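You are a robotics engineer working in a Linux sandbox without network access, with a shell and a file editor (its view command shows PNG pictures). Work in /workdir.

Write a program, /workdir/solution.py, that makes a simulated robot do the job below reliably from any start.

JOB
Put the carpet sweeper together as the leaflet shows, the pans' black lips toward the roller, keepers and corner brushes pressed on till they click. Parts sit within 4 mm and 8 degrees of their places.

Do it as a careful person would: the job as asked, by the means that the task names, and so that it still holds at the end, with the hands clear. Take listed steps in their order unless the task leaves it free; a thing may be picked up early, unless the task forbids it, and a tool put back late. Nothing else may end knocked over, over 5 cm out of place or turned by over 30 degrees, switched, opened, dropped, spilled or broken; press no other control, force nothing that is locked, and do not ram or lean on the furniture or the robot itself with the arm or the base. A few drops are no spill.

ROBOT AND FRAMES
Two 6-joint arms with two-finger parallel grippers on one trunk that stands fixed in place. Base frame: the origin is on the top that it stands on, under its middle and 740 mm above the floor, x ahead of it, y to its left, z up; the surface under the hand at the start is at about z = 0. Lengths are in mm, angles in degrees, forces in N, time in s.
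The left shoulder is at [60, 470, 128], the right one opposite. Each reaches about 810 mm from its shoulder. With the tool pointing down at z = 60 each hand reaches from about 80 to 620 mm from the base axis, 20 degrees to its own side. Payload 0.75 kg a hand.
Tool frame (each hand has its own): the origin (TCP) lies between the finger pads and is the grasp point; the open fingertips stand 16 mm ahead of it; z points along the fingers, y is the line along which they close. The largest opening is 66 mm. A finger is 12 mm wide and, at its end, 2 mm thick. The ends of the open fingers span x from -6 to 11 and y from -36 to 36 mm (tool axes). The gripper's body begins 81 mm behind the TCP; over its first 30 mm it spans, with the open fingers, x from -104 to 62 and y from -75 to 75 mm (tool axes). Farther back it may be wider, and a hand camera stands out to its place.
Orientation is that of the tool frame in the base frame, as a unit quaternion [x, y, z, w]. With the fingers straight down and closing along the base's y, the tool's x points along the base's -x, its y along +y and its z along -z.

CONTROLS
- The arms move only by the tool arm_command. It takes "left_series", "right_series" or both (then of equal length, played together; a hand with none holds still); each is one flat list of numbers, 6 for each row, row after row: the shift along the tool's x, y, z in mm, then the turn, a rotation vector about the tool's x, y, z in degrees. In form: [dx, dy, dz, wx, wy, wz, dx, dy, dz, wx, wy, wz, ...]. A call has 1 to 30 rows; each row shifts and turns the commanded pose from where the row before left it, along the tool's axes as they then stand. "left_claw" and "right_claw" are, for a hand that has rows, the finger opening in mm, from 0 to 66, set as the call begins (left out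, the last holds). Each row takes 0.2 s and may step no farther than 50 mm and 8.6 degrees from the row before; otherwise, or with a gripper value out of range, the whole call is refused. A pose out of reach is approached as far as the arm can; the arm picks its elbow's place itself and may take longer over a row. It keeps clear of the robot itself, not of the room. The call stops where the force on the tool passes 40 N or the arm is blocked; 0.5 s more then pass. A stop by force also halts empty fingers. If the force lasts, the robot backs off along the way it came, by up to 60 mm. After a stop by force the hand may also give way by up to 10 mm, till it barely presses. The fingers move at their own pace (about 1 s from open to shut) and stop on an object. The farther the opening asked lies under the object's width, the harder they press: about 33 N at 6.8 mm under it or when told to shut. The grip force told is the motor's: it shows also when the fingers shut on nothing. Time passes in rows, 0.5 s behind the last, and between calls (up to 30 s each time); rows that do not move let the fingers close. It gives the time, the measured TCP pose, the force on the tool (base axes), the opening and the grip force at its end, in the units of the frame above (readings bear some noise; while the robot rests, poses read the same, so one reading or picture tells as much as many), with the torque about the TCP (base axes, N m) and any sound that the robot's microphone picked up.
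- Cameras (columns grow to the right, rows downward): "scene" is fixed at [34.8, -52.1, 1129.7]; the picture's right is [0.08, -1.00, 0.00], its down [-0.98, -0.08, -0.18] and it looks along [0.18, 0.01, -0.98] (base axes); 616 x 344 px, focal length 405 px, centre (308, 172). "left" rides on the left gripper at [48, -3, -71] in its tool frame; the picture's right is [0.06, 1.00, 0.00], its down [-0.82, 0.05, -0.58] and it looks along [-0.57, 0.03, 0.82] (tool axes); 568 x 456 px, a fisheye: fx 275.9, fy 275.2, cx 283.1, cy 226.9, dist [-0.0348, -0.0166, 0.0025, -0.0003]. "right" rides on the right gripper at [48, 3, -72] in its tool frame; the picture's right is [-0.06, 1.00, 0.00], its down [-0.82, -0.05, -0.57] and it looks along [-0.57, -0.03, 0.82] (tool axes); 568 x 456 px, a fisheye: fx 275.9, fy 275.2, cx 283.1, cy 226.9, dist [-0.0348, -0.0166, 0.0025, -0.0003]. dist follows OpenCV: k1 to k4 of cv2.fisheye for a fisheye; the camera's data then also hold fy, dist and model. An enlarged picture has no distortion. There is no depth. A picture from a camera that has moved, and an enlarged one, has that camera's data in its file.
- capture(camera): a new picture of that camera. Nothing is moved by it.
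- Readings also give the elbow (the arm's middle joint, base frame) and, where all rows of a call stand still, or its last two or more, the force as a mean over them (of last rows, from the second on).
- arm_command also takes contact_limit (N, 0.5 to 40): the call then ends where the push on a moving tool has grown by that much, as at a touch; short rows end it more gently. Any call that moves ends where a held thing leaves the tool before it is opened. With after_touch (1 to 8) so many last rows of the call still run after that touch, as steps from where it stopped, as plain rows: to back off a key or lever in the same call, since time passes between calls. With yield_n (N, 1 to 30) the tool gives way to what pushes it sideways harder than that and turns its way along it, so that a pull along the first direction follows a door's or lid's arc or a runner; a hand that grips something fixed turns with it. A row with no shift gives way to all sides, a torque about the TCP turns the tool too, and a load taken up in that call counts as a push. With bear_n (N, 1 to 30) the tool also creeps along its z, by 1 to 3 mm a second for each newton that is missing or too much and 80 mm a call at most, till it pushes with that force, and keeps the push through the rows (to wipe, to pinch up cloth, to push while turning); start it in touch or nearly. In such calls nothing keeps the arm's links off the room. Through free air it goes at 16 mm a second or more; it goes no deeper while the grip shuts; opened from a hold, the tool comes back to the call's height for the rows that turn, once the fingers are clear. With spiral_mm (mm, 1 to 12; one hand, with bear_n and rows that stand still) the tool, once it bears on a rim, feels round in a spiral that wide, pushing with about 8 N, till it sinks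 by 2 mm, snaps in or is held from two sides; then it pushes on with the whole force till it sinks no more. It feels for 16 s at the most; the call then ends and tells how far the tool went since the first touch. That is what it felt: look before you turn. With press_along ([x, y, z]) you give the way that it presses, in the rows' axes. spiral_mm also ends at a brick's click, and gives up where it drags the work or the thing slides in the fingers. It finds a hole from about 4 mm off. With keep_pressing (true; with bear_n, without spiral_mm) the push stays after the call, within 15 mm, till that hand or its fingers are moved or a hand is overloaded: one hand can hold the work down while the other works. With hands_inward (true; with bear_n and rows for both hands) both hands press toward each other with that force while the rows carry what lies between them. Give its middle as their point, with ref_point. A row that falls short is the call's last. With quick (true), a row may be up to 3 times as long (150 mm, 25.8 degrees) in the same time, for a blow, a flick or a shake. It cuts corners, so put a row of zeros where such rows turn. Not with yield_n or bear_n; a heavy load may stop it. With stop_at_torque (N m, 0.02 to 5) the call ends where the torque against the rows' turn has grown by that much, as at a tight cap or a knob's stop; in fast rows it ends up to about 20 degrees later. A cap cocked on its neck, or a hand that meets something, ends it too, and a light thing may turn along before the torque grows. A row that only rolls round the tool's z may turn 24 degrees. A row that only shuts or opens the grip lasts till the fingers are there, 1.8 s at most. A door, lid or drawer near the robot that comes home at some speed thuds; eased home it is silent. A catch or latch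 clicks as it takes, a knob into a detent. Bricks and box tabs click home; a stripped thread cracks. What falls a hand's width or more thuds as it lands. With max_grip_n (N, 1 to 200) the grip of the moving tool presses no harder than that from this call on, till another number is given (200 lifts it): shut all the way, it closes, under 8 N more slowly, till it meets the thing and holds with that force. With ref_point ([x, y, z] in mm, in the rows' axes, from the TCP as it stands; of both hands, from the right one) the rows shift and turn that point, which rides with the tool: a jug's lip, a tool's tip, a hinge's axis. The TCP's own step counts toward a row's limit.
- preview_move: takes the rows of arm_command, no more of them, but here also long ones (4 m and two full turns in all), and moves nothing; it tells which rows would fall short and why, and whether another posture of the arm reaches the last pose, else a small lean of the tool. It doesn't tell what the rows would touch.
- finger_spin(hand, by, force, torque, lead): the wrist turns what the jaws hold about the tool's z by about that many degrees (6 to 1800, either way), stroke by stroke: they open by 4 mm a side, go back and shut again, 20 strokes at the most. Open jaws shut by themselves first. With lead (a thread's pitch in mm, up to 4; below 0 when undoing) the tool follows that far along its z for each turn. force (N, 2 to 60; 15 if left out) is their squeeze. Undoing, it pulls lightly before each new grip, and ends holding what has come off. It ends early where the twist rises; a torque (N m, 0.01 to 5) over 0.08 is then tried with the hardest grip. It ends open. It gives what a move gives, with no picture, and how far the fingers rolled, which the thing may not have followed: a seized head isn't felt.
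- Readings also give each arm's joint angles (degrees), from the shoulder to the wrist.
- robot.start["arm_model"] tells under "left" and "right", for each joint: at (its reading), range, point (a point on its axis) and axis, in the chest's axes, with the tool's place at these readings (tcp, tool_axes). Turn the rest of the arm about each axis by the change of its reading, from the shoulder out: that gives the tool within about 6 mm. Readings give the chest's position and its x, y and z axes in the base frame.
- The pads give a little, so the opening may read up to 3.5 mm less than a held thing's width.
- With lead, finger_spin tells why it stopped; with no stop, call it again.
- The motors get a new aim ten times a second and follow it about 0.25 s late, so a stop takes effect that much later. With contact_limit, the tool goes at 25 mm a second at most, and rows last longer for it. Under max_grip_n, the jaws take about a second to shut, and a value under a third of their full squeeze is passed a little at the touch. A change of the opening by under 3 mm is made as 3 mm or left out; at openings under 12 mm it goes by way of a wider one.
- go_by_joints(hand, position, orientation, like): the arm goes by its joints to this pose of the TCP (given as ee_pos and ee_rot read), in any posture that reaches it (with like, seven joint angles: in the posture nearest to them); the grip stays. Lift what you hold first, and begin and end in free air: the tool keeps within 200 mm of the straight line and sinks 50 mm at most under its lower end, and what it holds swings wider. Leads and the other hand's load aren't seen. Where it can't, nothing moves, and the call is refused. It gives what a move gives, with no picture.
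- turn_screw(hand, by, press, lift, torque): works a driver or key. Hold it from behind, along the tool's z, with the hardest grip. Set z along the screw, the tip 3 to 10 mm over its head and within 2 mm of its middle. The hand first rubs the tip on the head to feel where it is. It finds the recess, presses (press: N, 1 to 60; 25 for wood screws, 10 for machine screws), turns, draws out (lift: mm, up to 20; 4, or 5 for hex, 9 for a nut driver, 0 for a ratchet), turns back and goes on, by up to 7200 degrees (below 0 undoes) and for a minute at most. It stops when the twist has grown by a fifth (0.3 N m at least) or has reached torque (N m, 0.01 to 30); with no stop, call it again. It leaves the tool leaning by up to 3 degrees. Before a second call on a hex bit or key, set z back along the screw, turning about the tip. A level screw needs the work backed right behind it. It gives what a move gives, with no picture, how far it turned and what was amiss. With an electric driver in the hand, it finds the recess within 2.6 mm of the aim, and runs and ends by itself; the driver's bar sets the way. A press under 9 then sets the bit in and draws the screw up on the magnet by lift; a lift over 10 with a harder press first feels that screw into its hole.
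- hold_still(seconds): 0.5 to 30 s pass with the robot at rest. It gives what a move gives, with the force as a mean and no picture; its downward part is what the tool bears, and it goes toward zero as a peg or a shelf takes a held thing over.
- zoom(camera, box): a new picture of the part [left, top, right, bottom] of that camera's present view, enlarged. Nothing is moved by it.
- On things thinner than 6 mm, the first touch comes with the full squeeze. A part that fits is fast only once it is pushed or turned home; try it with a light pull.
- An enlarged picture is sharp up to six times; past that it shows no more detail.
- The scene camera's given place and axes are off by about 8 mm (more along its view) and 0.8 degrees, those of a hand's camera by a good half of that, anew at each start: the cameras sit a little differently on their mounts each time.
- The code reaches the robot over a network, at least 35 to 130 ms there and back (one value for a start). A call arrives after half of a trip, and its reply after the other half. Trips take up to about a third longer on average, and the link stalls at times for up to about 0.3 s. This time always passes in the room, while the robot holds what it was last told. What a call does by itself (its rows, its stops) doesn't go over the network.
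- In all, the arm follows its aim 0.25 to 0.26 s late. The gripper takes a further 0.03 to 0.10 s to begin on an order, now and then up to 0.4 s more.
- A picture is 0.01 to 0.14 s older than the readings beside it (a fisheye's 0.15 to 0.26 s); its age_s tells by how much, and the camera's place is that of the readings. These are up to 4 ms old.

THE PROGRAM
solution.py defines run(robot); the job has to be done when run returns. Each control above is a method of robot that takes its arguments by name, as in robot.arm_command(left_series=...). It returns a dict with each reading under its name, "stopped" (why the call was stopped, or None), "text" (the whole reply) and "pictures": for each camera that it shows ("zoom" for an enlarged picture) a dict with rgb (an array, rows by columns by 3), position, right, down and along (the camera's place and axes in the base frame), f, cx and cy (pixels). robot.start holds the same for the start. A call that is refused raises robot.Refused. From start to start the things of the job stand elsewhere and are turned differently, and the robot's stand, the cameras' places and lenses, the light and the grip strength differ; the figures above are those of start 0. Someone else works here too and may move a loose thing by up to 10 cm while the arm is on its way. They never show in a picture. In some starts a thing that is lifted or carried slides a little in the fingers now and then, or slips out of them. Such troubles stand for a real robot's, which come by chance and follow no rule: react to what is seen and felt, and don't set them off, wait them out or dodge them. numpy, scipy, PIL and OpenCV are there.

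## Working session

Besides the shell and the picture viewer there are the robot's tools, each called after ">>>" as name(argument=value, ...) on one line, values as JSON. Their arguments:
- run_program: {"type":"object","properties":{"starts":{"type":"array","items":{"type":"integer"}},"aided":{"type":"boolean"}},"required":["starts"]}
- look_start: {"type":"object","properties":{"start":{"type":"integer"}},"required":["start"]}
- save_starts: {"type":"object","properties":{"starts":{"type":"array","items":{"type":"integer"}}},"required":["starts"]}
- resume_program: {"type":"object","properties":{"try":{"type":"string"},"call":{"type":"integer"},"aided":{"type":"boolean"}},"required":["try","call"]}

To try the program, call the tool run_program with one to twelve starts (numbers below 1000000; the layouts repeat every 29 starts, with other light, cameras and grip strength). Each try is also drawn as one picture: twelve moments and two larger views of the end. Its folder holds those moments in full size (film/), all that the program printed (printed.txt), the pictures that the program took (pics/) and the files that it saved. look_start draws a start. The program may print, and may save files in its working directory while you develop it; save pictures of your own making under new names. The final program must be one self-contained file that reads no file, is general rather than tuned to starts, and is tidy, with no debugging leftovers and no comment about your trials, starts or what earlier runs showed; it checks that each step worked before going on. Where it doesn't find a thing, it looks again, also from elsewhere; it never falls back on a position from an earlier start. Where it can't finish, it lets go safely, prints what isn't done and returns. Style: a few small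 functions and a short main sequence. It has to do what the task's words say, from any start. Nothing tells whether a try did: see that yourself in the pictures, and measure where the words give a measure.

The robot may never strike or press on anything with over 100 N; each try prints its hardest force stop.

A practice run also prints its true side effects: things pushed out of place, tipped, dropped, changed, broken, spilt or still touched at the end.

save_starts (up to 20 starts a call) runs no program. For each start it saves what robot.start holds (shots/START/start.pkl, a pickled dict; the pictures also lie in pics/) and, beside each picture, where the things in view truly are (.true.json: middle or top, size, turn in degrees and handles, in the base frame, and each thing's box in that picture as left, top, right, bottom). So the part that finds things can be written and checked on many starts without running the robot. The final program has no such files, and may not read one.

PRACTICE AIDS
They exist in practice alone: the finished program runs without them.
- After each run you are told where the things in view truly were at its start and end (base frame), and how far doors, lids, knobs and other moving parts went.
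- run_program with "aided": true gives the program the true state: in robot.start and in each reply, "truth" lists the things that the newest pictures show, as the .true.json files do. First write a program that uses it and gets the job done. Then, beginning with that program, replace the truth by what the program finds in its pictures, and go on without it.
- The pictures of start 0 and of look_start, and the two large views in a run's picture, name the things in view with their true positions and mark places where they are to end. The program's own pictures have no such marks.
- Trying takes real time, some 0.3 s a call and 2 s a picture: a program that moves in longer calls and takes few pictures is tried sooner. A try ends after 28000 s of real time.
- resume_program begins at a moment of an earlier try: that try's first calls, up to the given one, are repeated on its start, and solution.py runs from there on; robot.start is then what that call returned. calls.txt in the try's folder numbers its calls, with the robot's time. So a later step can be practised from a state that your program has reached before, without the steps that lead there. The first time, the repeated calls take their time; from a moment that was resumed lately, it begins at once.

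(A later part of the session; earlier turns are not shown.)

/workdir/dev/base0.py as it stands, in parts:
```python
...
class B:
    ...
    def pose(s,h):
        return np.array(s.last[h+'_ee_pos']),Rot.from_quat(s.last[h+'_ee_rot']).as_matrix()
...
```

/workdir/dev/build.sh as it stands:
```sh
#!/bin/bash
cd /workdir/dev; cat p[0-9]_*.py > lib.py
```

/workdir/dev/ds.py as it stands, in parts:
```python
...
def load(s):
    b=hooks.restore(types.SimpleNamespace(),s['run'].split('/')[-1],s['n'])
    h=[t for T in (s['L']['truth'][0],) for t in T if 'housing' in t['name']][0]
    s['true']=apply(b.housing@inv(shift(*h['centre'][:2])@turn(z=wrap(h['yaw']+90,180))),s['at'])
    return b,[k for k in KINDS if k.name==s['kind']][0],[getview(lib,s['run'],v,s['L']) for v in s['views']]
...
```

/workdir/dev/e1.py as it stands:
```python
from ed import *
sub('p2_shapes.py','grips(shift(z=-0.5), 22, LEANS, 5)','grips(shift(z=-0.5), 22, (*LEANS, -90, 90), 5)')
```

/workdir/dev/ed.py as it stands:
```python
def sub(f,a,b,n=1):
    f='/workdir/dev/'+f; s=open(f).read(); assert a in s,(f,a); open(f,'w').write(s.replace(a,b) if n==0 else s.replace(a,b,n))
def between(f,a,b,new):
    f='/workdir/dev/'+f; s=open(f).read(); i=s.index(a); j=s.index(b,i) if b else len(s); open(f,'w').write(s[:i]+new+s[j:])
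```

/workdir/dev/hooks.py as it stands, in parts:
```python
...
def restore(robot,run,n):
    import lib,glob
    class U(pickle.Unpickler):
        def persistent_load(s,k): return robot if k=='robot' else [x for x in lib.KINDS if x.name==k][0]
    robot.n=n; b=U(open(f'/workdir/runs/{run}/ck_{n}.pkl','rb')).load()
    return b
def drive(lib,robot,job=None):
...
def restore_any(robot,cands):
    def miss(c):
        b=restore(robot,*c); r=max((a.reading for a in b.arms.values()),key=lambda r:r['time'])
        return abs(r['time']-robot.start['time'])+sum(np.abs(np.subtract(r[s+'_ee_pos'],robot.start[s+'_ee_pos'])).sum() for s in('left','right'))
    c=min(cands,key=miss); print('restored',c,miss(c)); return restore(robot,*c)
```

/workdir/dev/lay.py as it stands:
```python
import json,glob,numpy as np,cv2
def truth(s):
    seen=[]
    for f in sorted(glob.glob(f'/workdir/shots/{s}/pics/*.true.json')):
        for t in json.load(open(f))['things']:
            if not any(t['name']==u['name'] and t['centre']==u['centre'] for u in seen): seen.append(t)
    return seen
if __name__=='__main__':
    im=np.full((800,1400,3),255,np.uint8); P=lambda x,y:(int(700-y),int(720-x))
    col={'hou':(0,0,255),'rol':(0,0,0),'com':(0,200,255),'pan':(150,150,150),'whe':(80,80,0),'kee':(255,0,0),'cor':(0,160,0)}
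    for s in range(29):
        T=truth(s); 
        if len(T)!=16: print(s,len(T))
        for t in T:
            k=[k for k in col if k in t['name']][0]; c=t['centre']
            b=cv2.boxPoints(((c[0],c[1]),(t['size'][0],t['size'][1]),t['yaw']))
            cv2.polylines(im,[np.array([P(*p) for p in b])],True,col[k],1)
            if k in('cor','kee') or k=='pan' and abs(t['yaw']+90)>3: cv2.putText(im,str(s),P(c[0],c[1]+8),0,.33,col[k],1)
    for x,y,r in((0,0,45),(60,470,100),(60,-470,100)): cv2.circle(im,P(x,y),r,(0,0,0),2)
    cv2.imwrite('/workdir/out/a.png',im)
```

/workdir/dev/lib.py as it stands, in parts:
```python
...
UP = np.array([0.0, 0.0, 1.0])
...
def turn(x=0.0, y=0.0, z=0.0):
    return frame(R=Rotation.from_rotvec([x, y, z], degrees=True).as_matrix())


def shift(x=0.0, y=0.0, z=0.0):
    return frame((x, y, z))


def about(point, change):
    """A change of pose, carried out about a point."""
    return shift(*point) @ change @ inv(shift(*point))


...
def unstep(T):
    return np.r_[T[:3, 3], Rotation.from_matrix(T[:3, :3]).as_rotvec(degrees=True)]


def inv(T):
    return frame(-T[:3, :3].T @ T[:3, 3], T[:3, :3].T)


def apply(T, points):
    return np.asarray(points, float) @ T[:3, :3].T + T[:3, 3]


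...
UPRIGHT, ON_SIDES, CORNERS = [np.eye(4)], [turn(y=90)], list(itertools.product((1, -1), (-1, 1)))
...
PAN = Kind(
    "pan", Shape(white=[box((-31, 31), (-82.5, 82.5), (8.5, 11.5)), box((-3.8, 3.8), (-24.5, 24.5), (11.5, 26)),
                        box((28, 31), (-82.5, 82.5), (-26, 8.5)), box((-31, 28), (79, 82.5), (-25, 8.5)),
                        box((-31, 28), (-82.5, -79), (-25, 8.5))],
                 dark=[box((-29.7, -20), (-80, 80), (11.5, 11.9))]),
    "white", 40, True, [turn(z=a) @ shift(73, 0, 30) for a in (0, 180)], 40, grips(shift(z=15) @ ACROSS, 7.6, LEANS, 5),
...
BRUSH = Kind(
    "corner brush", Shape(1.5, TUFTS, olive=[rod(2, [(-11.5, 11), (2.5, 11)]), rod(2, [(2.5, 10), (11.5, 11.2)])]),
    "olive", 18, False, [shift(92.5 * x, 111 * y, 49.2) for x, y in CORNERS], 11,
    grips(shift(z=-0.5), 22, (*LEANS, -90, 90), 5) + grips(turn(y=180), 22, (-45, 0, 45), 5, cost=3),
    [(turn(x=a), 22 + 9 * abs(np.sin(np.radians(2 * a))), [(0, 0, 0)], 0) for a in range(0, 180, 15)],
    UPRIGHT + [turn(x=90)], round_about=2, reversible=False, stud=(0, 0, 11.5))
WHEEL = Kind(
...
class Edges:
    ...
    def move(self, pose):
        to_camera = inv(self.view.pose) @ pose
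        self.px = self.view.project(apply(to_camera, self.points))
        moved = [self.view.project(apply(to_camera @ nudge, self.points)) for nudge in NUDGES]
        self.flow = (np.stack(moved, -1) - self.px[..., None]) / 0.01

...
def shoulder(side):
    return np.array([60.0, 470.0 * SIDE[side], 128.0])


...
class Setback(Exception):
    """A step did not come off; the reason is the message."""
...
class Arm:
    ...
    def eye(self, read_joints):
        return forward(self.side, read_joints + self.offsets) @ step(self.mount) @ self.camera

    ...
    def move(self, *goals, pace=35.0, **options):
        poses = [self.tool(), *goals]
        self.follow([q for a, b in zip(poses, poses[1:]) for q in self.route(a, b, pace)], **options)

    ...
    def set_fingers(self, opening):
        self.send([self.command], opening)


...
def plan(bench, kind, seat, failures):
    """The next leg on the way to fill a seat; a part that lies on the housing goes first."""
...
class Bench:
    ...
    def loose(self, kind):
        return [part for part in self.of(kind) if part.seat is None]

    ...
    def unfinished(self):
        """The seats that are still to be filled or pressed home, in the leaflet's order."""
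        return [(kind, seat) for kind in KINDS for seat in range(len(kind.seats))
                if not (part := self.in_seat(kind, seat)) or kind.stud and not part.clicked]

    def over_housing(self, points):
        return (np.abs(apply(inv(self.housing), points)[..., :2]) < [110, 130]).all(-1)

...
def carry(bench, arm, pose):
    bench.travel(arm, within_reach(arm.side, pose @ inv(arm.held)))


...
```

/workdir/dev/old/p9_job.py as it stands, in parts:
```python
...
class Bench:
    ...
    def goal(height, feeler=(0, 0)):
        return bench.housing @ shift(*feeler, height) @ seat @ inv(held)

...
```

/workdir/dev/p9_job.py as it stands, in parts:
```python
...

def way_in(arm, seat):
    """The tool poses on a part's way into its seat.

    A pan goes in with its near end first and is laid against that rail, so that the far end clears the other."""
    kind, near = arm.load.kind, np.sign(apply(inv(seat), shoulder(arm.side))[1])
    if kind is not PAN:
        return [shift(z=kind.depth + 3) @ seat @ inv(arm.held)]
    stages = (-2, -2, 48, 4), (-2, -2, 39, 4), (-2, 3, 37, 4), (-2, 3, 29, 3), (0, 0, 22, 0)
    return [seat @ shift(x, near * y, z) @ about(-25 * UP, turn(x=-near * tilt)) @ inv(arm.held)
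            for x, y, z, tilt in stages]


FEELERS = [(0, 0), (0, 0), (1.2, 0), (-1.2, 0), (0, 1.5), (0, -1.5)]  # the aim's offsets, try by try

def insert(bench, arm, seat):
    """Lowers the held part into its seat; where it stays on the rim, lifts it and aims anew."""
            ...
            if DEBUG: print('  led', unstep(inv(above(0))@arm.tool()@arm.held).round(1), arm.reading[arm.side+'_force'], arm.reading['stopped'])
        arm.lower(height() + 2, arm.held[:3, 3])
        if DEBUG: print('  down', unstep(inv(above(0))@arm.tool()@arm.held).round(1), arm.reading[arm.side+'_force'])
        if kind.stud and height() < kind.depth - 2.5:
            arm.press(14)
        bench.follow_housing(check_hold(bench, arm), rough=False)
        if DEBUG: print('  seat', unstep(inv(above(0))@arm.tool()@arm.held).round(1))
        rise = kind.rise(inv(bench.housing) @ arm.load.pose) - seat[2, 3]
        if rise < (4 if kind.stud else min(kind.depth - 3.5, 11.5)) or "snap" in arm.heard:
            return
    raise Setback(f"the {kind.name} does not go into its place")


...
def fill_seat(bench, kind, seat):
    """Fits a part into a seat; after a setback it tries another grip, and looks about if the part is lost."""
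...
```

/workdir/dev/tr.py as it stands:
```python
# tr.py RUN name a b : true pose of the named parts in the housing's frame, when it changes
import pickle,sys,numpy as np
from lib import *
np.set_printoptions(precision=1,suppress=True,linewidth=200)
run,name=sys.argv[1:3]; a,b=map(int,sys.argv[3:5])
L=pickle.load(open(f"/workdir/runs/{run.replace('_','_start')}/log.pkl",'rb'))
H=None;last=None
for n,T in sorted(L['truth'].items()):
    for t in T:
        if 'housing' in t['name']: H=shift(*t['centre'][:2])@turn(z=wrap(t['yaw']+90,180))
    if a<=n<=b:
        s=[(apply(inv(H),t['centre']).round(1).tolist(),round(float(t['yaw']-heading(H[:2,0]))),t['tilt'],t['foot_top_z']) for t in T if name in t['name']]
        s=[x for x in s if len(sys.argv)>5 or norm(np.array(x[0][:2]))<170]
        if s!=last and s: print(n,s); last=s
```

View /workdir/out/t90.png

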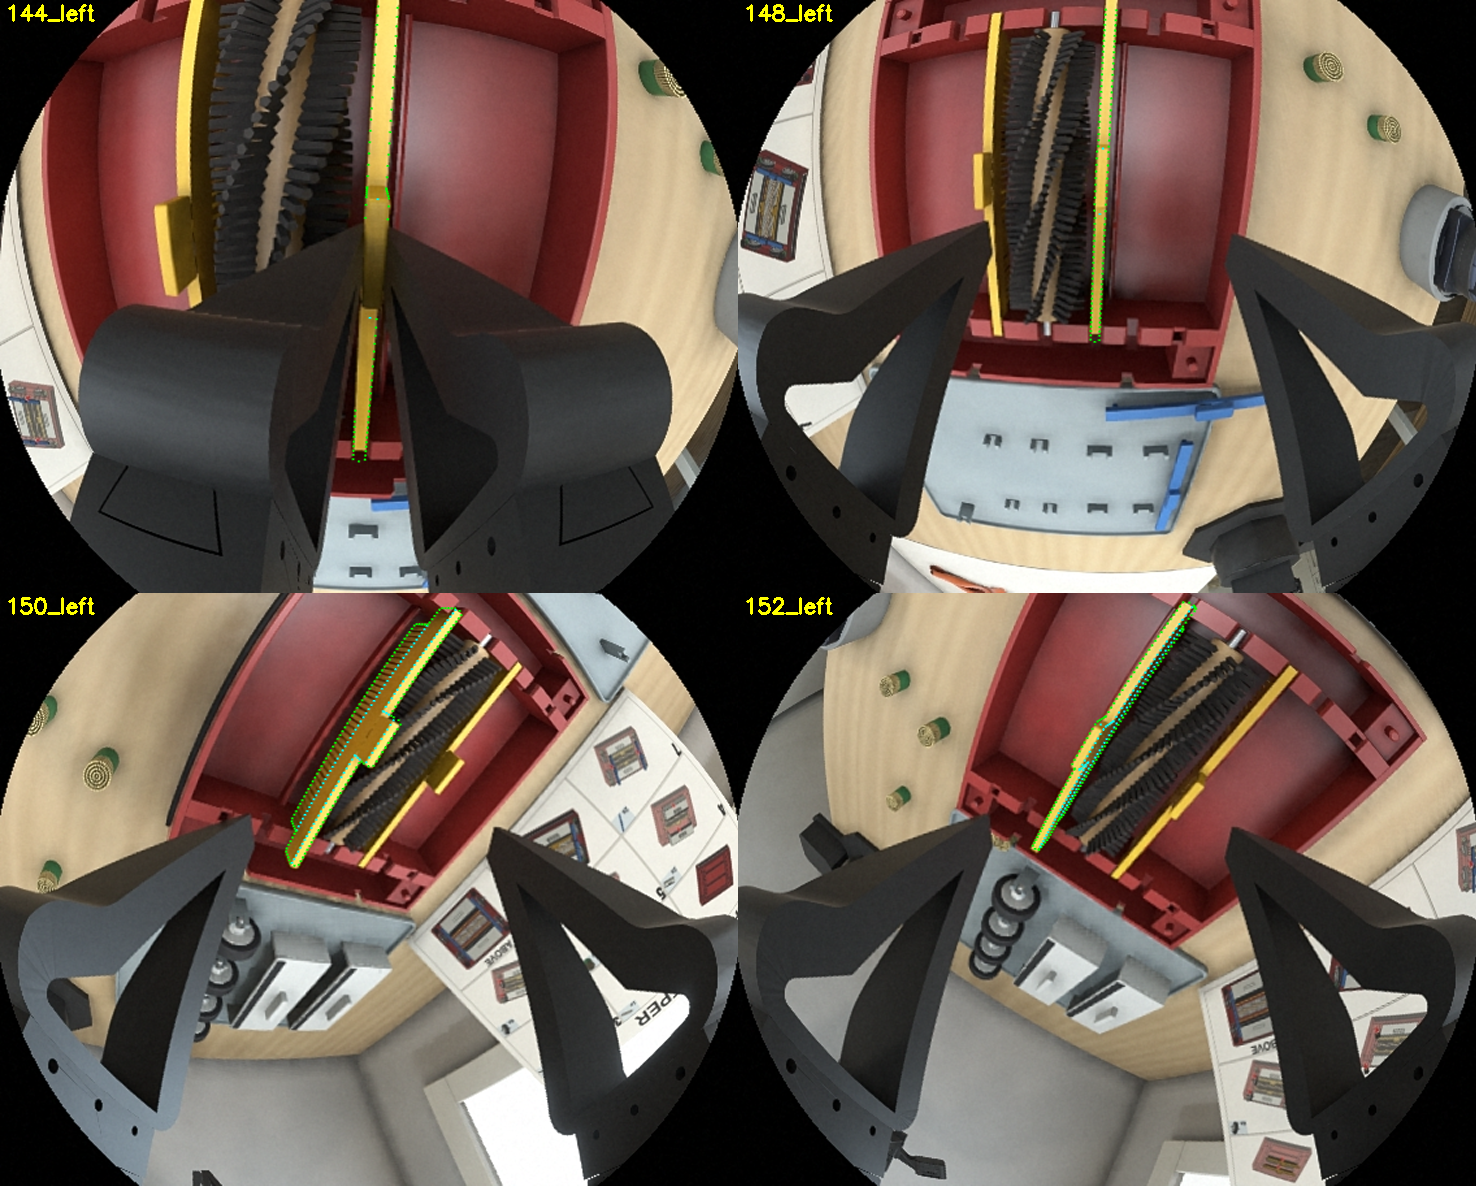

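```bash
cd /workdir/dev; python - <<'E'
from ed import *
between('p9_job.py','def way_in','FEELERS =','''def way_in(arm, seat):
    """The tool poses on a part's way into its seat.

    A comb or pan goes in with its near end first and is laid against that rail, so that the far end clears its own."""
    kind, near = arm.load.kind, np.sign(apply(inv(seat), shoulder(arm.side))[1])
    stages = [(0, 0, 3, 0)]  # each: off the outer wall, towards the near rail, over the rim, and the tilt
    if kind in (COMB, PAN):
        stages = [(2, -2, 8, 4), (2, -2, -1, 4), (2, 3, -3, 4), (2, 3, -10, 2), (0, 0, -14, 0)]
    return [seat @ shift(-x * (kind is PAN), near * y, kind.depth + z) @ about(-25 * UP, turn(x=-near * tilt))
            @ inv(arm.held) for x, y, z, tilt in stages]


''')
sub('p9_job.py','''(4 if kind.stud else min(kind.depth - 3.5, 11.5))''','''(4 if kind.stud else 6)''')
E
grep -n "goal" p9_job.py | sed -n 1,40p
```

```text
58:    def travel(self, arm, goal, **options):
70:        relief, up, over = self.relief(arm.load), lifted(arm.tool()), lifted(goal)
74:        arm.move(*way, goal, **options)
332:def put_down(bench, arm, goal, landing):
335:    carry(bench, arm, shift(z=35) @ goal)
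337:    arm.move(shift(z=5) @ goal @ inv(arm.held), pace=8, rest=True)
338:    arm.lower((arm.tool() @ arm.held - goal)[2, 3] + 3, arm.held[:3, 3])
339:    part.pose = arm.tool() @ arm.held @ inv(goal) @ landing
435:    part, arm, goal = leg.part, bench.use(leg.side), inv(bench.housing) @ leg.goal
441:            return put_down(bench, arm, leg.goal, leg.landing)
442:        insert(bench, arm, goal)
488:                tools = [(leg.side, pose @ leg.grip.tool) for pose in (leg.part.pose, leg.goal)]
```

```bash
cd /workdir/dev; python - <<'E'
from ed import *
sub('p9_job.py','''    return [seat @ shift(-x * (kind is PAN), near * y, kind.depth + z) @ about(-25 * UP, turn(x=-near * tilt))
            @ inv(arm.held) for x, y, z, tilt in stages]
''','''    return [shift(z=kind.depth + z) @ seat @ shift(-x * (kind is PAN), near * y)
            @ about(-25 * UP, turn(x=-near * tilt)) @ inv(arm.held) for x, y, z, tilt in stages]
''')
E
./build.sh; cd ..; grep -n "^comb 0\|^pan 0" runs/041_start{211,186,174}/out.txt; grep -n -B14 -A6 "stopped in row" runs/041_start183/out.txt | cut -c1-220;  grep -n -B10 -A6 "not between" runs/041_start204/out.txt | cut -c1-220
cat > solution.py <<'E'
import sys; sys.path.insert(0,'/workdir/dev')
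import hooks,lib,re
lib.DEBUG=1; lib.checkpoint=hooks.checkpoint
def job(robot,benches):
    c=[(r,int(re.findall(r'comb 0 (\d+)',open(f'/workdir/runs/{r}/out.txt').read())[0])) for r in ('041_start211','041_start186','041_start174')]
    b=hooks.restore_any(robot,c); benches.append(b)
    for s in range(2): lib.fill_seat(b,lib.COMB,s)
def run(robot):
    hooks.drive(lib,robot,job)
E
```

```text
runs/041_start211/out.txt:43:comb 0 97
runs/041_start211/out.txt:115:pan 0 187
runs/041_start186/out.txt:44:comb 0 102
runs/041_start186/out.txt:112:pan 0 196
runs/041_start174/out.txt:71:comb 0 127
runs/041_start174/out.txt:113:pan 0 178
422-  housing 0.93 [-1.  -0.  -0.1  0.1 -0.2 -0.3]
423-  part 0.98 0.92 [-0.1 -0.1  0.5  0.3 -0.2 -0.1]
424-  left keeper 0 [ 0.3 -1.7  2.7  0.7 -0.5  0. ]
425-  tips [ 0.8  1.  -0.1  0.3] [-1.1, 1.7, 0.7] [-0.  0. -1.]
426-  HEARD snap
427-  push 18 [ 0.1 -0.4 -1.4  0. ] [2.4, -3.7, 13.4]
428-  push 18 [-0.1  0.1 -1.   0. ] [0.4, -0.7, 1.6]
429-keeper 1 555
430- plan left 23 32 cost 9.3 10.7 0.0 to [329. -94.  48.  -0.  -0.  90.]
431-  way up -13.2 -26.8
432-  part 0.53 0.73 [-0.3 -1.6 -3.   0.3  0.   0.1]
433-  part 0.55 0.68 [-3.  -0.3 -1.2  1.2  7.8  1.8]
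434-  part 0.51 0.7 [ 2.  -0.2 -1.4 -0.1  0.  -0. ]
435-  part 0.56 0.64 [-1.8  1.3  1.2  1.   7.6  1.8]
436:keeper: stopped in row 8 (left hand): the force on the tool changed by as much as was asked; the commanded pose now lies on the row's line, as far along as the tool got; trying again
437-keeper 1 564
438- examine keeper [170. 328.   8.] 0.66 [ 176.  326.   15. -177.   22.    0.] 572
439-  way up 159.0 74.8
440-keeper 1 572
441- plan left 41 12 cost 0.5 28.1 34.5 to [  93. -105.   13.  104.  104.  -38.]
442- plan left 41 12 cost 0.5 28.0 24.8 to [ 100. -116.   13.  104.  104.  -38.]
219-  HEARD snap
220-  push 18 [ 0.1  0.1 -1.  -0.1] [1.4, 0.3, 3.8]
221-corner brush 3 320
222- plan right 8 22 cost 1.4 1.7 0.0 to [247. 125.  49.   0.  -0.   1.]
223-  way up 4.2 -1.7
224-  part 0.91 0.87 [-0.4 -0.7 -5.4 -0.2  0.1  0. ]
225-  part 0.52 0.44 [-1.9  1.   2.  -0.1 -0.   0. ]
226-  part 0.91 0.79 [-6.2  4.4 -2.2 -2.4  4.9 -0. ]
227-  part 0.0 -0.02 [-0. -0. -0.  0. -0.  0.]
228-  part 0.0 -0.02 [ 0.3 -0.6  0.   0.2  0.1  0. ]
229:corner brush: the corner brush is not between the fingers; trying again
230-corner brush 3 332
231- examine corner brush [ 168. -284.    8.] 0.77 [ 125. -240.   13.   -0.   -0.   70.] 342
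232-  way up 8.7 -6.8
233-corner brush 3 342
234- plan right 21 22 cost 1.4 2.0 0.0 to [247. 125.  49.   0.  -0.   1.]
235-  way up 4.1 -1.7
```

>>> resume_program(try="041_start211", call=97, aided=true)

```text
start 211: the program ran to its end; ended at 286 s after 54 calls; force stops 0; side effects: none; picture: runs/042_start211/film.png
truly, at the start (base frame, mm): carpet sweeper housing middle [338.0, -5.0, 24.0], turned -90.0 degrees; brush roller middle [463.0, 292.0, 29.0], turned -89.0 degrees; sweeper comb middle [398.0, 291.0, 31.0], turned -89.0 degrees; dust pan middle [475.0, -310.0, 30.0], turned -90.0 degrees; sweeper wheel middle [309.0, -214.0, 31.0], turned -90.0 degrees; sweeper wheel middle [309.0, -278.0, 31.0], turned -90.0 degrees; sweeper comb middle [353.0, 290.0, 31.0], turned -89.0 degrees; dust pan middle [388.0, -310.0, 30.0], turned -90.0 degrees; sweeper wheel middle [309.0, -342.0, 31.0], turned -90.0 degrees; sweeper wheel middle [309.0, -406.0, 31.0], turned -90.0 degrees; axle keeper middle [209.0, 169.0, 15.0], turned 96.0 degrees; corner brush middle [165.0, -103.0, 12.0], turned -147.0 degrees; corner brush middle [126.0, -216.0, 12.0], turned 51.0 degrees; axle keeper middle [220.0, 303.0, 16.0], turned 1.0 degrees; corner brush middle [270.0, -164.0, 12.0], turned -9.0 degrees; corner brush middle [101.0, -76.0, 12.0], turned -21.0 degrees
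truly, at the end (base frame, mm): carpet sweeper housing middle [338.0, -5.0, 24.0], turned -90.0 degrees; brush roller middle [338.0, -6.0, 38.0], turned -90.0 degrees; sweeper comb middle [308.0, -6.0, 35.0], turned 90.0 degrees; dust pan middle [475.0, -310.0, 30.0], turned -90.0 degrees; sweeper wheel middle [309.0, -214.0, 31.0], turned -90.0 degrees; sweeper wheel middle [309.0, -278.0, 31.0], turned -90.0 degrees; sweeper comb middle [368.0, -6.0, 35.0], turned -90.0 degrees; dust pan middle [388.0, -310.0, 30.0], turned -90.0 degrees; sweeper wheel middle [309.0, -342.0, 31.0], turned -90.0 degrees; sweeper wheel middle [309.0, -406.0, 31.0], turned -90.0 degrees; axle keeper middle [210.0, 169.0, 15.0], turned 96.0 degrees; corner brush middle [165.0, -103.0, 12.0], turned -147.0 degrees; corner brush middle [126.0, -216.0, 12.0], turned 51.0 degrees; axle keeper middle [221.0, 303.0, 16.0], turned 1.0 degrees; corner brush middle [270.0, -164.0, 12.0], turned -9.0 degrees; corner brush middle [101.0, -76.0, 12.0], turned -21.0 degrees
 151 calls
```

>>> resume_program(try="041_start186", call=102, aided=true)

```text
start 186: the program ran to its end; ended at 273 s after 48 calls; force stops 0; side effects: none; picture: runs/043_start186/film.png
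truly, at the start (base frame, mm): carpet sweeper housing middle [348.0, 13.0, 24.0], turned -92.0 degrees; brush roller middle [468.0, 300.0, 29.0], turned -90.0 degrees; sweeper comb middle [403.0, 300.0, 31.0], turned -90.0 degrees; dust pan middle [475.0, -310.0, 30.0], turned -90.0 degrees; sweeper wheel middle [309.0, -214.0, 31.0], turned -90.0 degrees; sweeper wheel middle [309.0, -278.0, 31.0], turned -90.0 degrees; sweeper comb middle [358.0, 300.0, 31.0], turned -90.0 degrees; dust pan middle [388.0, -310.0, 30.0], turned -90.0 degrees; sweeper wheel middle [309.0, -342.0, 31.0], turned -90.0 degrees; sweeper wheel middle [309.0, -406.0, 31.0], turned -90.0 degrees; axle keeper middle [160.0, 207.0, 12.0], turned -168.0 degrees; corner brush middle [155.0, 33.0, 12.0], turned -169.0 degrees; corner brush middle [164.0, -136.0, 12.0], turned -18.0 degrees; axle keeper middle [225.0, 367.0, 15.0], turned 91.0 degrees; corner brush middle [405.0, -485.0, 12.0], turned 70.0 degrees; corner brush middle [98.0, -258.0, 12.0], turned -29.0 degrees
truly, at the end (base frame, mm): carpet sweeper housing middle [348.0, 13.0, 24.0], turned -92.0 degrees; brush roller middle [349.0, 11.0, 38.0], turned -92.0 degrees; sweeper comb middle [318.0, 12.0, 35.0], turned -92.0 degrees; dust pan middle [475.0, -310.0, 30.0], turned -90.0 degrees; sweeper wheel middle [309.0, -214.0, 31.0], turned -90.0 degrees; sweeper wheel middle [309.0, -278.0, 31.0], turned -90.0 degrees; sweeper comb middle [379.0, 11.0, 35.0], turned 88.0 degrees; dust pan middle [388.0, -310.0, 30.0], turned -90.0 degrees; sweeper wheel middle [309.0, -342.0, 31.0], turned -90.0 degrees; sweeper wheel middle [309.0, -406.0, 31.0], turned -90.0 degrees; axle keeper middle [160.0, 207.0, 12.0], turned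 -168.0 degrees; corner brush middle [155.0, 33.0, 12.0], turned -169.0 degrees; corner brush middle [164.0, -136.0, 12.0], turned -18.0 degrees; axle keeper middle [225.0, 367.0, 15.0], turned 91.0 degrees; corner brush middle [405.0, -485.0, 12.0], turned 70.0 degrees; corner brush middle [98.0, -258.0, 12.0], turned -29.0 degrees
 150 calls
```

```bash
cd /workdir; for r in runs/042* runs/043*; do echo $r; grep -v "^  \(housing\|part\|held\|way up\)" $r/out.txt | cut -c1-200; done; cd dev;  python tr.py 042_211 comb 100 215; python tr.py 043_186 comb 100 215
```

```text
runs/042_start211
restored ('041_start211', 97) 0.8999999999999915
comb 0 97
 plan left 7 5 cost 0.7 0.8 0.0 to [370.  -6.  35.   0.  -0.   0.]
  grip 3.8 31.7 [ 0.   0.1 -0.4 -0.   0.2 -0.1]
  hover [-0.   0.  25.1 -3.3  0.5 -0.1]
  led [ 0.3 -0.7  4.1 -0.3 -0.1 -0.1] [-1.8, 2.5, -0.9] None
  down [ 0.6 -2.9  1.1 -0.2 -0.3 -0.1] [-2.8, 3.1, 3.3]
  seat [ 0.4 -2.3  1.6 -0.5 -0.1  0. ]
  left comb 0 [ 0.1 -1.7 -0.2  1.2  0.3 -0.1]
comb 1 123
 plan left 6 5 cost 0.3 0.4 0.0 to [311.  -7.  36.  -0.  -0.   0.]
  grip 3.8 31.9 [-0.2  0.3 -1.1  0.1 -0.4  0.2]
  hover [-0.1  0.7 24.2  3.6 -0.4 -0.2]
  led [-0.1 -0.7  2.7 -0.1 -0.2 -0.1] [-4.2, 7.8, 0.5] None
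  down [-0.2 -0.7 -1.2 -0.5 -0.3 -0.1] [-1.1, 2.9, 2.7]
  seat [-0.3 -0.1 -0.8 -0.3 -0.1 -0. ]
  left comb 1 [ 0.4 -0.9 -0.8  0.   0.  -0. ]
runs/043_start186
restored ('041_start186', 102) 1.200000000000017
comb 0 102
 plan left 6 5 cost 0.3 1.2 0.0 to [381.  18.  35.  -0.  -0.  -1.]
  grip 3.8 32.6 [-0.4 -0.2 -0.2  0.4 -0.6  0.1]
  hover [ 0.3  0.7 24.6  4.   0.1 -0.1]
  led [-1.  -1.2  3.   0.3  0.2  0.2] [-2.5, 4.6, -0.2] None
  down [-1.6 -0.1  0.1  0.4  0.3  0. ] [0.2, 0.9, 1.0]
  seat [-0.6 -0.7 -0.   0.4  0.2  0.1]
  left comb 0 [ 0.5 -0.2 -0.  -1.  -0.   0. ]
comb 1 124
 plan left 6 5 cost 0.3 0.7 0.0 to [321.  19.  36.  -0.   0.  -1.]
  grip 3.8 33.1 [-0.5 -0.  -0.5 -0.2 -0.5  0.3]
  hover [-0.3 -0.7 25.  -4.   0.3 -0.1]
  led [ 0.3  0.5  2.8 -0.1  0.3  0.1] [-2.1, 3.1, -0.4] None
  down [ 0.1  0.6 -1.6  0.2  0.5  0.1] [-0.4, 2.9, -0.4]
  seat [ 0.1  0.4 -1.6  0.   0.4  0. ]
  left comb 1 [ 0.1 -0.2 -0.8 -0.9 -0.   0. ]
108 [([29.0, 2.0, 91.0], -89, 0, [66.0, 115.0])]
110 [([32.0, 0.0, 61.0], -90, 4, [29.0, 92.0])]
112 [([29.0, 2.0, 57.0], -90, 3, [27.0, 87.0])]
113 [([29.0, 2.0, 57.0], -90, 3, [27.0, 88.0])]
114 [([29.0, 3.0, 58.0], -90, 3, [27.0, 88.0])]
115 [([29.0, 2.0, 58.0], -90, 4, [28.0, 88.0])]
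116 [([29.0, 2.0, 59.0], -90, 3, [29.0, 89.0])]
117 [([30.0, 1.0, 38.0], -90, 1, [13.0, 64.0])]
118 [([30.0, -1.0, 35.0], -90, 1, [10.0, 60.0])]
120 [([30.0, -1.0, 35.0], -90, 0, [10.0, 59.0])]
133 [([-16.0, 13.0, 113.0], 79, 3, [87.0, 140.0]), ([30.0, -1.0, 35.0], -90, 0, [10.0, 59.0])]
134 [([-28.0, -4.0, 100.0], 90, 1, [74.0, 125.0]), ([30.0, -1.0, 35.0], -90, 0, [10.0, 59.0])]
136 [([-29.0, -4.0, 63.0], 90, 4, [31.0, 94.0]), ([30.0, -1.0, 35.0], -90, 0, [10.0, 59.0])]
138 [([-29.0, -3.0, 62.0], 90, 4, [31.0, 94.0]), ([30.0, -1.0, 35.0], -90, 0, [10.0, 59.0])]
139 [([-29.0, -2.0, 62.0], 90, 4, [31.0, 92.0]), ([30.0, -1.0, 35.0], -90, 0, [10.0, 59.0])]
140 [([-30.0, -2.0, 62.0], 90, 4, [31.0, 92.0]), ([30.0, -1.0, 35.0], -90, 0, [10.0, 59.0])]
141 [([-30.0, -3.0, 62.0], 90, 4, [31.0, 93.0]), ([30.0, -1.0, 35.0], -90, 0, [10.0, 59.0])]
142 [([-29.0, -3.0, 60.0], 90, 4, [29.0, 91.0]), ([30.0, -1.0, 35.0], -90, 0, [10.0, 59.0])]
143 [([-29.0, -4.0, 61.0], 90, 4, [30.0, 92.0]), ([30.0, -1.0, 35.0], -90, 0, [10.0, 59.0])]
144 [([-30.0, -3.0, 61.0], 90, 4, [30.0, 91.0]), ([30.0, -1.0, 35.0], -90, 0, [10.0, 59.0])]
145 [([-30.0, -1.0, 39.0], 90, 1, [14.0, 64.0]), ([30.0, -1.0, 35.0], -90, 0, [10.0, 59.0])]
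146 [([-30.0, -1.0, 35.0], 90, 1, [10.0, 61.0]), ([30.0, -1.0, 35.0], -90, 0, [10.0, 59.0])]
148 [([-30.0, -1.0, 35.0], 90, 0, [10.0, 59.0]), ([30.0, -1.0, 35.0], -90, 0, [10.0, 59.0])]
113 [([30.1, -1.0, 111.0], 91, 1, [87.0, 136.0])]
114 [([29.1, -1.0, 94.0], 91, 0, [70.0, 119.0])]
116 [([29.1, -2.0, 61.0], 90, 4, [30.0, 91.0])]
118 [([30.0, 0.0, 39.0], 90, 0, [14.0, 63.0])]
119 [([31.1, -0.9, 36.0], 90, 0, [11.0, 61.0])]
121 [([31.1, -0.9, 35.0], 90, 0, [10.0, 59.0])]
138 [([-28.0, -1.0, 99.0], -90, 0, [74.0, 123.0]), ([31.1, -0.9, 35.0], 90, 0, [10.0, 59.0])]
139 [([-28.0, -1.0, 98.0], -90, 0, [74.0, 123.0]), ([31.1, -0.9, 35.0], 90, 0, [10.0, 59.0])]
140 [([-28.9, -2.0, 61.0], -89, 4, [30.0, 92.0]), ([31.1, -0.9, 35.0], 90, 0, [10.0, 59.0])]
142 [([-28.9, -3.0, 61.0], -90, 4, [30.0, 93.0]), ([31.1, -0.9, 35.0], 90, 0, [10.0, 59.0])]
143 [([-29.9, -3.0, 61.0], -90, 4, [30.0, 93.0]), ([31.1, -0.9, 35.0], 90, 0, [10.0, 59.0])]
144 [([-28.9, -2.0, 39.0], -90, 0, [14.0, 64.0]), ([31.1, -0.9, 35.0], 90, 0, [10.0, 59.0])]
145 [([-29.9, -2.0, 35.0], -90, 0, [10.0, 59.0]), ([31.1, -0.9, 35.0], 90, 0, [10.0, 59.0])]
```

```bash
cd /workdir; grep -n -A3 "examine corner" runs/036_start154/out.txt | sed -n 1,24p | cut -c1-150; grep -n -A3 "examine corner" runs/036_start164/out.txt | sed -n 1,16p | cut -c1-150; cat dev/t19.py | head -40
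```

```text
272: examine corner brush [238. 109.  56.] 0.59 [ 281.  109.   20. -113. -127.  -10.] 407
273-  way up 6.2 -8.2
274-corner brush 3 407
275- plan left 11 22 cost 110.4 0.3 11.8 to [103.  44.  11.  69.  69.  69.]
--
280: examine corner brush [281. 109.  20.] 0.6 [281. 107.  19. 118. 133.  -2.] 417
281-  way up 8.7 -7.3
282-corner brush 3 417
283- plan right 11 22 cost 113.3 0.4 11.9 to [112.  33.  11.  30. 110. 110.]
--
288: examine corner brush [281. 107.  19.] 0.63 [281. 107.  19. 119. 134.  -2.] 427
289-  way up 8.6 -7.5
290-corner brush 3 427
291- plan right 11 22 cost 113.5 0.3 11.9 to [113.  27.  11.  52.  91.  91.]
--
296: examine corner brush [281. 107.  19.] 0.58 [282. 107.  20. 118. 132.  -2.] 437
297-  way up 7.5 -6.4
298-corner brush 3 437
299- plan right 11 22 cost 113.0 0.3 11.8 to [137.  27.  11.  30. 110. 110.]
--
304: examine corner brush [282. 107.  20.] 0.6 [ 282.  107.   19. -134.  119.   -1.] 447
305-  way up 8.2 -6.8
306-corner brush 3 447
307- plan left 11 22 cost 113.7 0.3 11.9 to [116.  34.  11.  30. 110. 110.]
267: examine corner brush [ 385. -107.   57.] 0.68 [ 360. -102.   17. -178.  -27.   -8.] 385
268-  way up 8.3 -5.6
269-corner brush 0 385
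270- plan right 11 22 cost 113.9 0.7 12.3 to [112.  35.  11.  88.  24.  24.]
--
275: examine corner brush [ 360. -102.   17.] 0.72 [ 360. -103.   18.  -27.  176.   -6.] 394
276-  way up 11.6 -8.9
277-corner brush 0 394
278- plan right 11 22 cost 112.5 0.3 12.3 to [111. -24.  11.  88.  24.  24.]
--
283: examine corner brush [ 360. -103.   18.] 0.72 [ 359. -102.   18.  -27.  176.   -3.] 403
284-  way up 11.7 -8.9
285-corner brush 0 403
286- plan right 11 22 cost 113.1 0.4 12.6 to [ 122.   31.   11.   30. -110. -110.]
--
291: examine corner brush [ 359. -102.   18.] 0.74 [ 359. -102.   17.  176.   27.    3.] 412
# offline planning over all layouts
import lib,aid,time,sys
from lib import *
from lay import truth
np.set_printoptions(precision=1,suppress=True,linewidth=200)
for s in map(int,sys.argv[1:]):
    b=Bench.__new__(Bench); T=truth(s); h=[t for t in T if 'housing' in t['name']][0]; b.housing=shift(*h['centre'][:2])@turn(z=h['yaw']+90); b.parts=[]; b.leaflet=shift(*min([t for t in T if "wheel" in t["name"]],key=lambda t:-t["centre"][1])["centre"][:2]+np.array([222,209]))
    b.wood=np.ones((EXTENT/CELL).astype(int),bool); r=[t for t in T if 'roller' in t['name']][0]['centre']
    for y0 in (r[1]-135,r[1]-750): b.wood[int((r[0]-270+120)/2):,int((y0+740)/2):int((y0+1010)/2)]=0
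    for t in T:
        k=aid.kind_of(t)
        if k: b.parts.append(Part(k,shift(*t['centre'])@turn(z={KEEPER:t['yaw'],BRUSH:0}.get(k,t['yaw']+90))))
        if k is KEEPER and t['centre'][2]<8: b.parts[-1].pose=b.parts[-1].pose@turn(y=90*(1 if s==3 else -1))
        if k is KEEPER and t['tilt']>150: b.parts[-1].pose=b.parts[-1].pose@turn(y=180)
        if k is KEEPER and t['tilt']==72: b.parts[-1].pose=b.parts[-1].pose@turn(y=72)
    t0=time.time(); out=[]
    for kind in KINDS:
        out.append('| '+kind.name[:2])
        for seat in range(len(kind.seats)):
            for k in range(4):
                try: leg=plan(b,kind,seat,[])
                except Setback as e: out.append('FAIL'); break
                tl=[round(np.degrees(np.arccos(-min(1,max(-1,(P@leg.grip.tool)[2,2]))))) for P in (leg.part.pose,leg.goal)]
                leg.part.pose=leg.landing; out.append(f"{leg.side[0].upper()}{tl[0] if tl[0]==tl[1] else '%d/%d'%tuple(tl)}"+('*'*(leg.grip.cost>0))+('' if leg.final else '>'))
                if leg.final: leg.part.seat=seat; break
    print(s,' '.join(out).replace('> ','>'),round(time.time()-t0))
```

```bash
cd /workdir/dev; export OMP_NUM_THREADS=1 OPENBLAS_NUM_THREADS=1; python - <<'E'
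from ed import *
sub('p2_shapes.py','''    UPRIGHT + [turn(x=90)], round_about=2, reversible=False, stud=(0, 0, 11.5))''','''    UPRIGHT + [turn(x=90)], [turn(x=a) for a in (0, 90, 180)], round_about=2, reversible=False, stud=(0, 0, 11.5))''')
E
./build.sh; cat > t91.py <<'E'
import lib,hooks,time,sys
from lib import *
class R: pass
for run,n in (('036_start154',407),('036_start164',385)):
    b=hooks.restore(R(),run,n); lib.DEBUG=1
    part=[p for p in b.loose(BRUSH) if b.over_housing(p.pose[:3,3])][0]; print(unstep(inv(b.housing)@part.pose).round())
    seat=[s for k,s in b.unfinished() if k is BRUSH][0]
    t=time.time()
    try: plan(b,BRUSH,seat,[])
    except Setback as e: print(e)
    print(time.time()-t)
lib.DEBUG=0; rng=np.random.default_rng(1)
for name,rot in (('up',np.eye(4)),('down',turn(x=180)),('side',turn(x=90))):
    out=[]
    for i in range(10):
        yaw=rng.uniform(0,360); room=4 if name!='side' else max(0,15-11*abs(np.sin(np.radians(yaw)))-11.5*abs(np.cos(np.radians(yaw))))
        part.pose=b.housing@shift(rng.uniform(30,71)*rng.choice([-1,1]),(111+rng.uniform(-room,room))*rng.choice([-1,1]),16)@turn(z=yaw)@rot
        try: leg=plan(b,BRUSH,seat,[]); out.append('ok%d'%leg.grip.cost)
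        except Setback: out.append('NO%s'%(unstep(inv(b.housing)@part.pose)[:2].round().tolist()+[round(yaw)]))
    print(name,out)
E
python t91.py
```

```text
Still running in the background as job /tmp/bash_jobs.1000/4e35a3975c0a (pid 3945).
```

```bash
cat /tmp/bash_jobs.1000/4e35a3975c0a/stdout; ps aux | grep t91 | head -3
```

```text
agent     3969  0.0  0.0   4320  2656 ?        S    21:04   0:00 grep t91
```

```bash
kill -- -$(cat /tmp/bash_jobs.1000/4e35a3975c0a/pid); cd /workdir/dev; export OMP_NUM_THREADS=1 OPENBLAS_NUM_THREADS=1; timeout 300 python -u t91.py 2>&1 | cut -c1-300
```

```text
[ -50.  113.   21. -113. -127.   -9.]
 plan left 11 22 cost 110.4 0.3 11.8 to [115.  31.  11.  30. 110. 110.]
 plan left 32 22.0 cost 39.7 8.3 30.3 to [139.  28.  12. 180.   0.   0.]
27.320400714874268
[  64. -111.   18.  178.   27.    7.]
 plan right 11 22 cost 113.9 0.7 12.3 to [114.  -8.  11.  88.  24.  24.]
 plan right 64 26.5 cost 47.2 12.7 30.2 to [102. -20.  12.  90. 156.   0.]
21.953875303268433
```

```bash
cd /workdir; cat > solution.py <<'E'
import sys; sys.path.insert(0,'/workdir/dev')
import hooks,lib,re
lib.DEBUG=1; lib.checkpoint=hooks.checkpoint
def job(robot,benches):
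    b=hooks.restore_any(robot,[('036_start154',407),('036_start164',385)]); benches.append(b)
    s=[s for k,s in b.unfinished() if k is lib.BRUSH][0]
    lib.fill_seat(b,lib.BRUSH,s)
def run(robot):
    hooks.drive(lib,robot,job)
E
```

```text
(no output)
```

>>> resume_program(try="036_start154", call=407, aided=true)

```text
start 154: the program ran to its end; ended at 764 s after 33 calls; force stops 0; side effects: none; picture: runs/044_start154/film.png
truly, at the start (base frame, mm): carpet sweeper housing middle [338.0, -5.0, 24.0], turned -90.0 degrees; brush roller middle [467.0, 300.0, 29.0], turned -90.0 degrees; sweeper comb middle [403.0, 300.0, 31.0], turned -90.0 degrees; dust pan middle [286.0, -511.0, 26.0], turned -169.0 degrees; sweeper wheel middle [309.0, -214.0, 31.0], turned -90.0 degrees; sweeper wheel middle [309.0, -278.0, 31.0], turned -90.0 degrees; sweeper comb middle [358.0, 300.0, 31.0], turned -90.0 degrees; dust pan middle [388.0, -310.0, 30.0], turned -90.0 degrees; sweeper wheel middle [309.0, -342.0, 31.0], turned -90.0 degrees; sweeper wheel middle [309.0, -406.0, 31.0], turned -90.0 degrees; axle keeper middle [223.0, 168.0, 15.0], turned 106.0 degrees; corner brush middle [500.0, -95.0, 12.0], turned 96.0 degrees; corner brush middle [200.0, -163.0, 12.0], turned -5.0 degrees; axle keeper middle [185.0, 326.0, 12.0], turned -14.0 degrees; corner brush middle [136.0, -44.0, 12.0], turned 134.0 degrees; corner brush middle [153.0, -301.0, 12.0], turned -16.0 degrees
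truly, at the end (base frame, mm): carpet sweeper housing middle [338.0, -5.0, 24.0], turned -90.0 degrees; brush roller middle [338.0, -3.0, 38.0], turned -90.0 degrees; sweeper comb middle [308.0, -4.0, 35.0], turned 90.0 degrees; dust pan middle [266.0, -7.0, 31.0], turned 90.0 degrees; sweeper wheel middle [309.0, -214.0, 31.0], turned -90.0 degrees; sweeper wheel middle [309.0, -278.0, 31.0], turned -90.0 degrees; sweeper comb middle [368.0, -5.0, 35.0], turned -90.0 degrees; dust pan middle [410.0, -5.0, 31.0], turned -90.0 degrees; sweeper wheel middle [309.0, -342.0, 31.0], turned -90.0 degrees; sweeper wheel middle [309.0, -406.0, 31.0], turned -90.0 degrees; axle keeper middle [224.0, 169.0, 15.0], turned 106.0 degrees; corner brush middle [245.0, 106.0, 50.0], turned 126.0 degrees; corner brush middle [431.0, -116.0, 50.0], turned 68.0 degrees; axle keeper middle [185.0, 326.0, 12.0], turned -14.0 degrees; corner brush middle [430.0, 106.0, 50.0], turned 149.0 degrees; corner brush middle [246.0, -116.0, 50.0], turned -64.0 degrees
 440 calls
```

```bash
cd /workdir; for r in runs/044*; do echo $r; grep -v "^  \(housing\|part\|held\|way up\)" $r/out.txt | cut -c1-200 | head -70; done
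```

```text
runs/044_start154
restored ('036_start154', 407) 1.0000000000000568
corner brush 3 407
 examine corner brush [281. 109.  20.] 0.63 [237. 107.  51.  -3.   2.  66.] 417
  left corner brush 3 [-0.6 -1.3  3.6 -3.6  0.3  6. ]
  left corner brush 3 [ 0.2 -0.7  1.4 -1.7 -0.1  5.7]
corner brush 3 421
  left corner brush 3 [ 0.3 -0.6  1.4 -1.3 -0.2  5.7]
  tips [-0.9  0.   1.7 -0.3] [-1.6, 1.2, 3.6] [-0. -0. -1.]
  push 18 [-0.5  0.2 -0.5 -0. ] [0.0, -0.1, 13.7]
  push 18 [-0.4  0.5  0.1 -0. ] [-0.6, 2.7, 0.7]
  tips [-0.5 -1.1  1.6  0.4] [-1.8, 0.4, 6.8] [-0. -0. -1.]
  HEARD snap
  push 24 [-0.6  0.4 -1.4  0.1] [0.2, -1.1, 19.7]
  push 24 [-0.4  0.6 -1.2  0.1] [-0.2, 2.0, 2.7]
```

```bash
cd /workdir; grep -n "^corner brush 0" runs/041_start{193,188}/out.txt; cat > solution.py <<'E'
import sys; sys.path.insert(0,'/workdir/dev')
import hooks,lib,re
from lib import *
lib.DEBUG=1; lib.checkpoint=hooks.checkpoint
def job(robot,benches):
    c=[(r,int(re.findall(r'corner brush 0 (\d+)',open(f'/workdir/runs/{r}/out.txt').read())[0])) for r in ('041_start193','041_start188')]
    b=hooks.restore_any(robot,c); benches.append(b)
    insert=lib.insert; todo=[]
    def drop(bench,arm,seat):
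        if not todo: return insert(bench,arm,seat)
        dx,dy,h=todo.pop(); goal=bench.housing@shift(-np.sign(seat[0,3])*dx,dy,h)@seat
        carry(bench,arm,shift(z=50)@goal); arm.move(goal@inv(arm.held),rest=True); arm.set_fingers(40); print('DROP',robot.n)
        raise Setback('dropped for practice')
    lib.insert=drop
    for s,d in enumerate([(40,0,12),(35,9,25),(18,-6,25)]):
        todo.append(d); lib.fill_seat(b,lib.BRUSH,s)
def run(robot):
    hooks.drive(lib,robot,job)
E
```

```text
runs/041_start193/out.txt:142:corner brush 0 195
runs/041_start188/out.txt:134:corner brush 0 211
```

>>> resume_program(try="041_start193", call=195, aided=true)

```text
start 193: the program ran to its end; ended at 3503 s after 1361 calls; force stops 2, the hardest at 62 N; side effects: none; picture: runs/045_start193/film.png
truly, at the start (base frame, mm): carpet sweeper housing middle [316.0, 39.0, 24.0], turned -97.0 degrees; brush roller middle [409.0, 346.0, 29.0], turned -92.0 degrees; sweeper comb middle [344.0, 349.0, 31.0], turned -92.0 degrees; dust pan middle [425.0, -260.0, 30.0], turned -90.0 degrees; sweeper wheel middle [259.0, -164.0, 31.0], turned -90.0 degrees; sweeper wheel middle [259.0, -228.0, 31.0], turned -90.0 degrees; sweeper comb middle [299.0, 350.0, 31.0], turned -92.0 degrees; dust pan middle [338.0, -260.0, 30.0], turned -90.0 degrees; sweeper wheel middle [259.0, -292.0, 31.0], turned -90.0 degrees; sweeper wheel middle [259.0, -356.0, 31.0], turned -90.0 degrees; axle keeper middle [170.0, 237.0, 15.0], turned 90.0 degrees; corner brush middle [59.0, -104.0, 12.0], turned -157.0 degrees; corner brush middle [31.0, -216.0, 12.0], turned 47.0 degrees; axle keeper middle [104.0, 310.0, 14.0], turned -61.0 degrees; corner brush middle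 [227.0, -482.0, 12.0], turned -82.0 degrees; corner brush middle [142.0, -91.0, 12.0], turned -164.0 degrees
truly, at the end (base frame, mm): carpet sweeper housing middle [392.0, -324.0, 54.0], turned -149.0 degrees; brush roller middle [396.0, -323.0, 68.0], turned 31.0 degrees; sweeper comb middle [410.0, -349.0, 62.0], turned 31.0 degrees; dust pan middle [430.0, -384.0, 55.0], turned -149.0 degrees; sweeper wheel middle [254.0, -161.0, 31.0], turned -89.0 degrees; sweeper wheel middle [254.0, -225.0, 31.0], turned -90.0 degrees; sweeper comb middle [380.0, -298.0, 68.0], turned -149.0 degrees; dust pan middle [358.0, -262.0, 68.0], turned 31.0 degrees; sweeper wheel middle [254.0, -292.0, 31.0], turned -90.0 degrees; sweeper wheel middle [255.0, -356.0, 31.0], turned -90.0 degrees; axle keeper middle [169.0, 258.0, 15.0], turned 88.0 degrees; corner brush middle [294.0, -368.0, 65.0], turned 26.0 degrees; corner brush middle [103.0, 48.0, 11.0], turned -147.0 degrees; axle keeper middle [108.0, 323.0, 14.0], turned -56.0 degrees; corner brush middle [109.0, -38.0, 12.0], turned 14.0 degrees; corner brush middle [537.0, -347.0, 53.0], turned 36.0 degrees
brush does not go into its place
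corner brush: the corner brush does not go into its place
corner brush: the corner brush does not go into its place
corner brush: the corner brush does not go into its place
corner brush: the corner brush does not go into its place
corner brush: the corner brush does not go into its place
corner brush: stopped in row 5 (right hand): the force on the tool passed its li
corner brush: the corner brush does not go into its place
corner brush: stopped in row 7 (right hand): the force on the tool passed its li
corner brush: the corner brush does not go into its place
corner brush: the corner brush does not go into its place
corner brush: the corner brush does not go into its place
corner brush: the corner brush does not go into its place
corner brush: the corner brush does not go into its place
corner brush: the corner brush does not go into its place
corner brush: the corner brush does not go into its place
corner brush: the corner brush does not go into its place
corner brush: the corner brush does not go into its place
Traceback (most recent call last):
```

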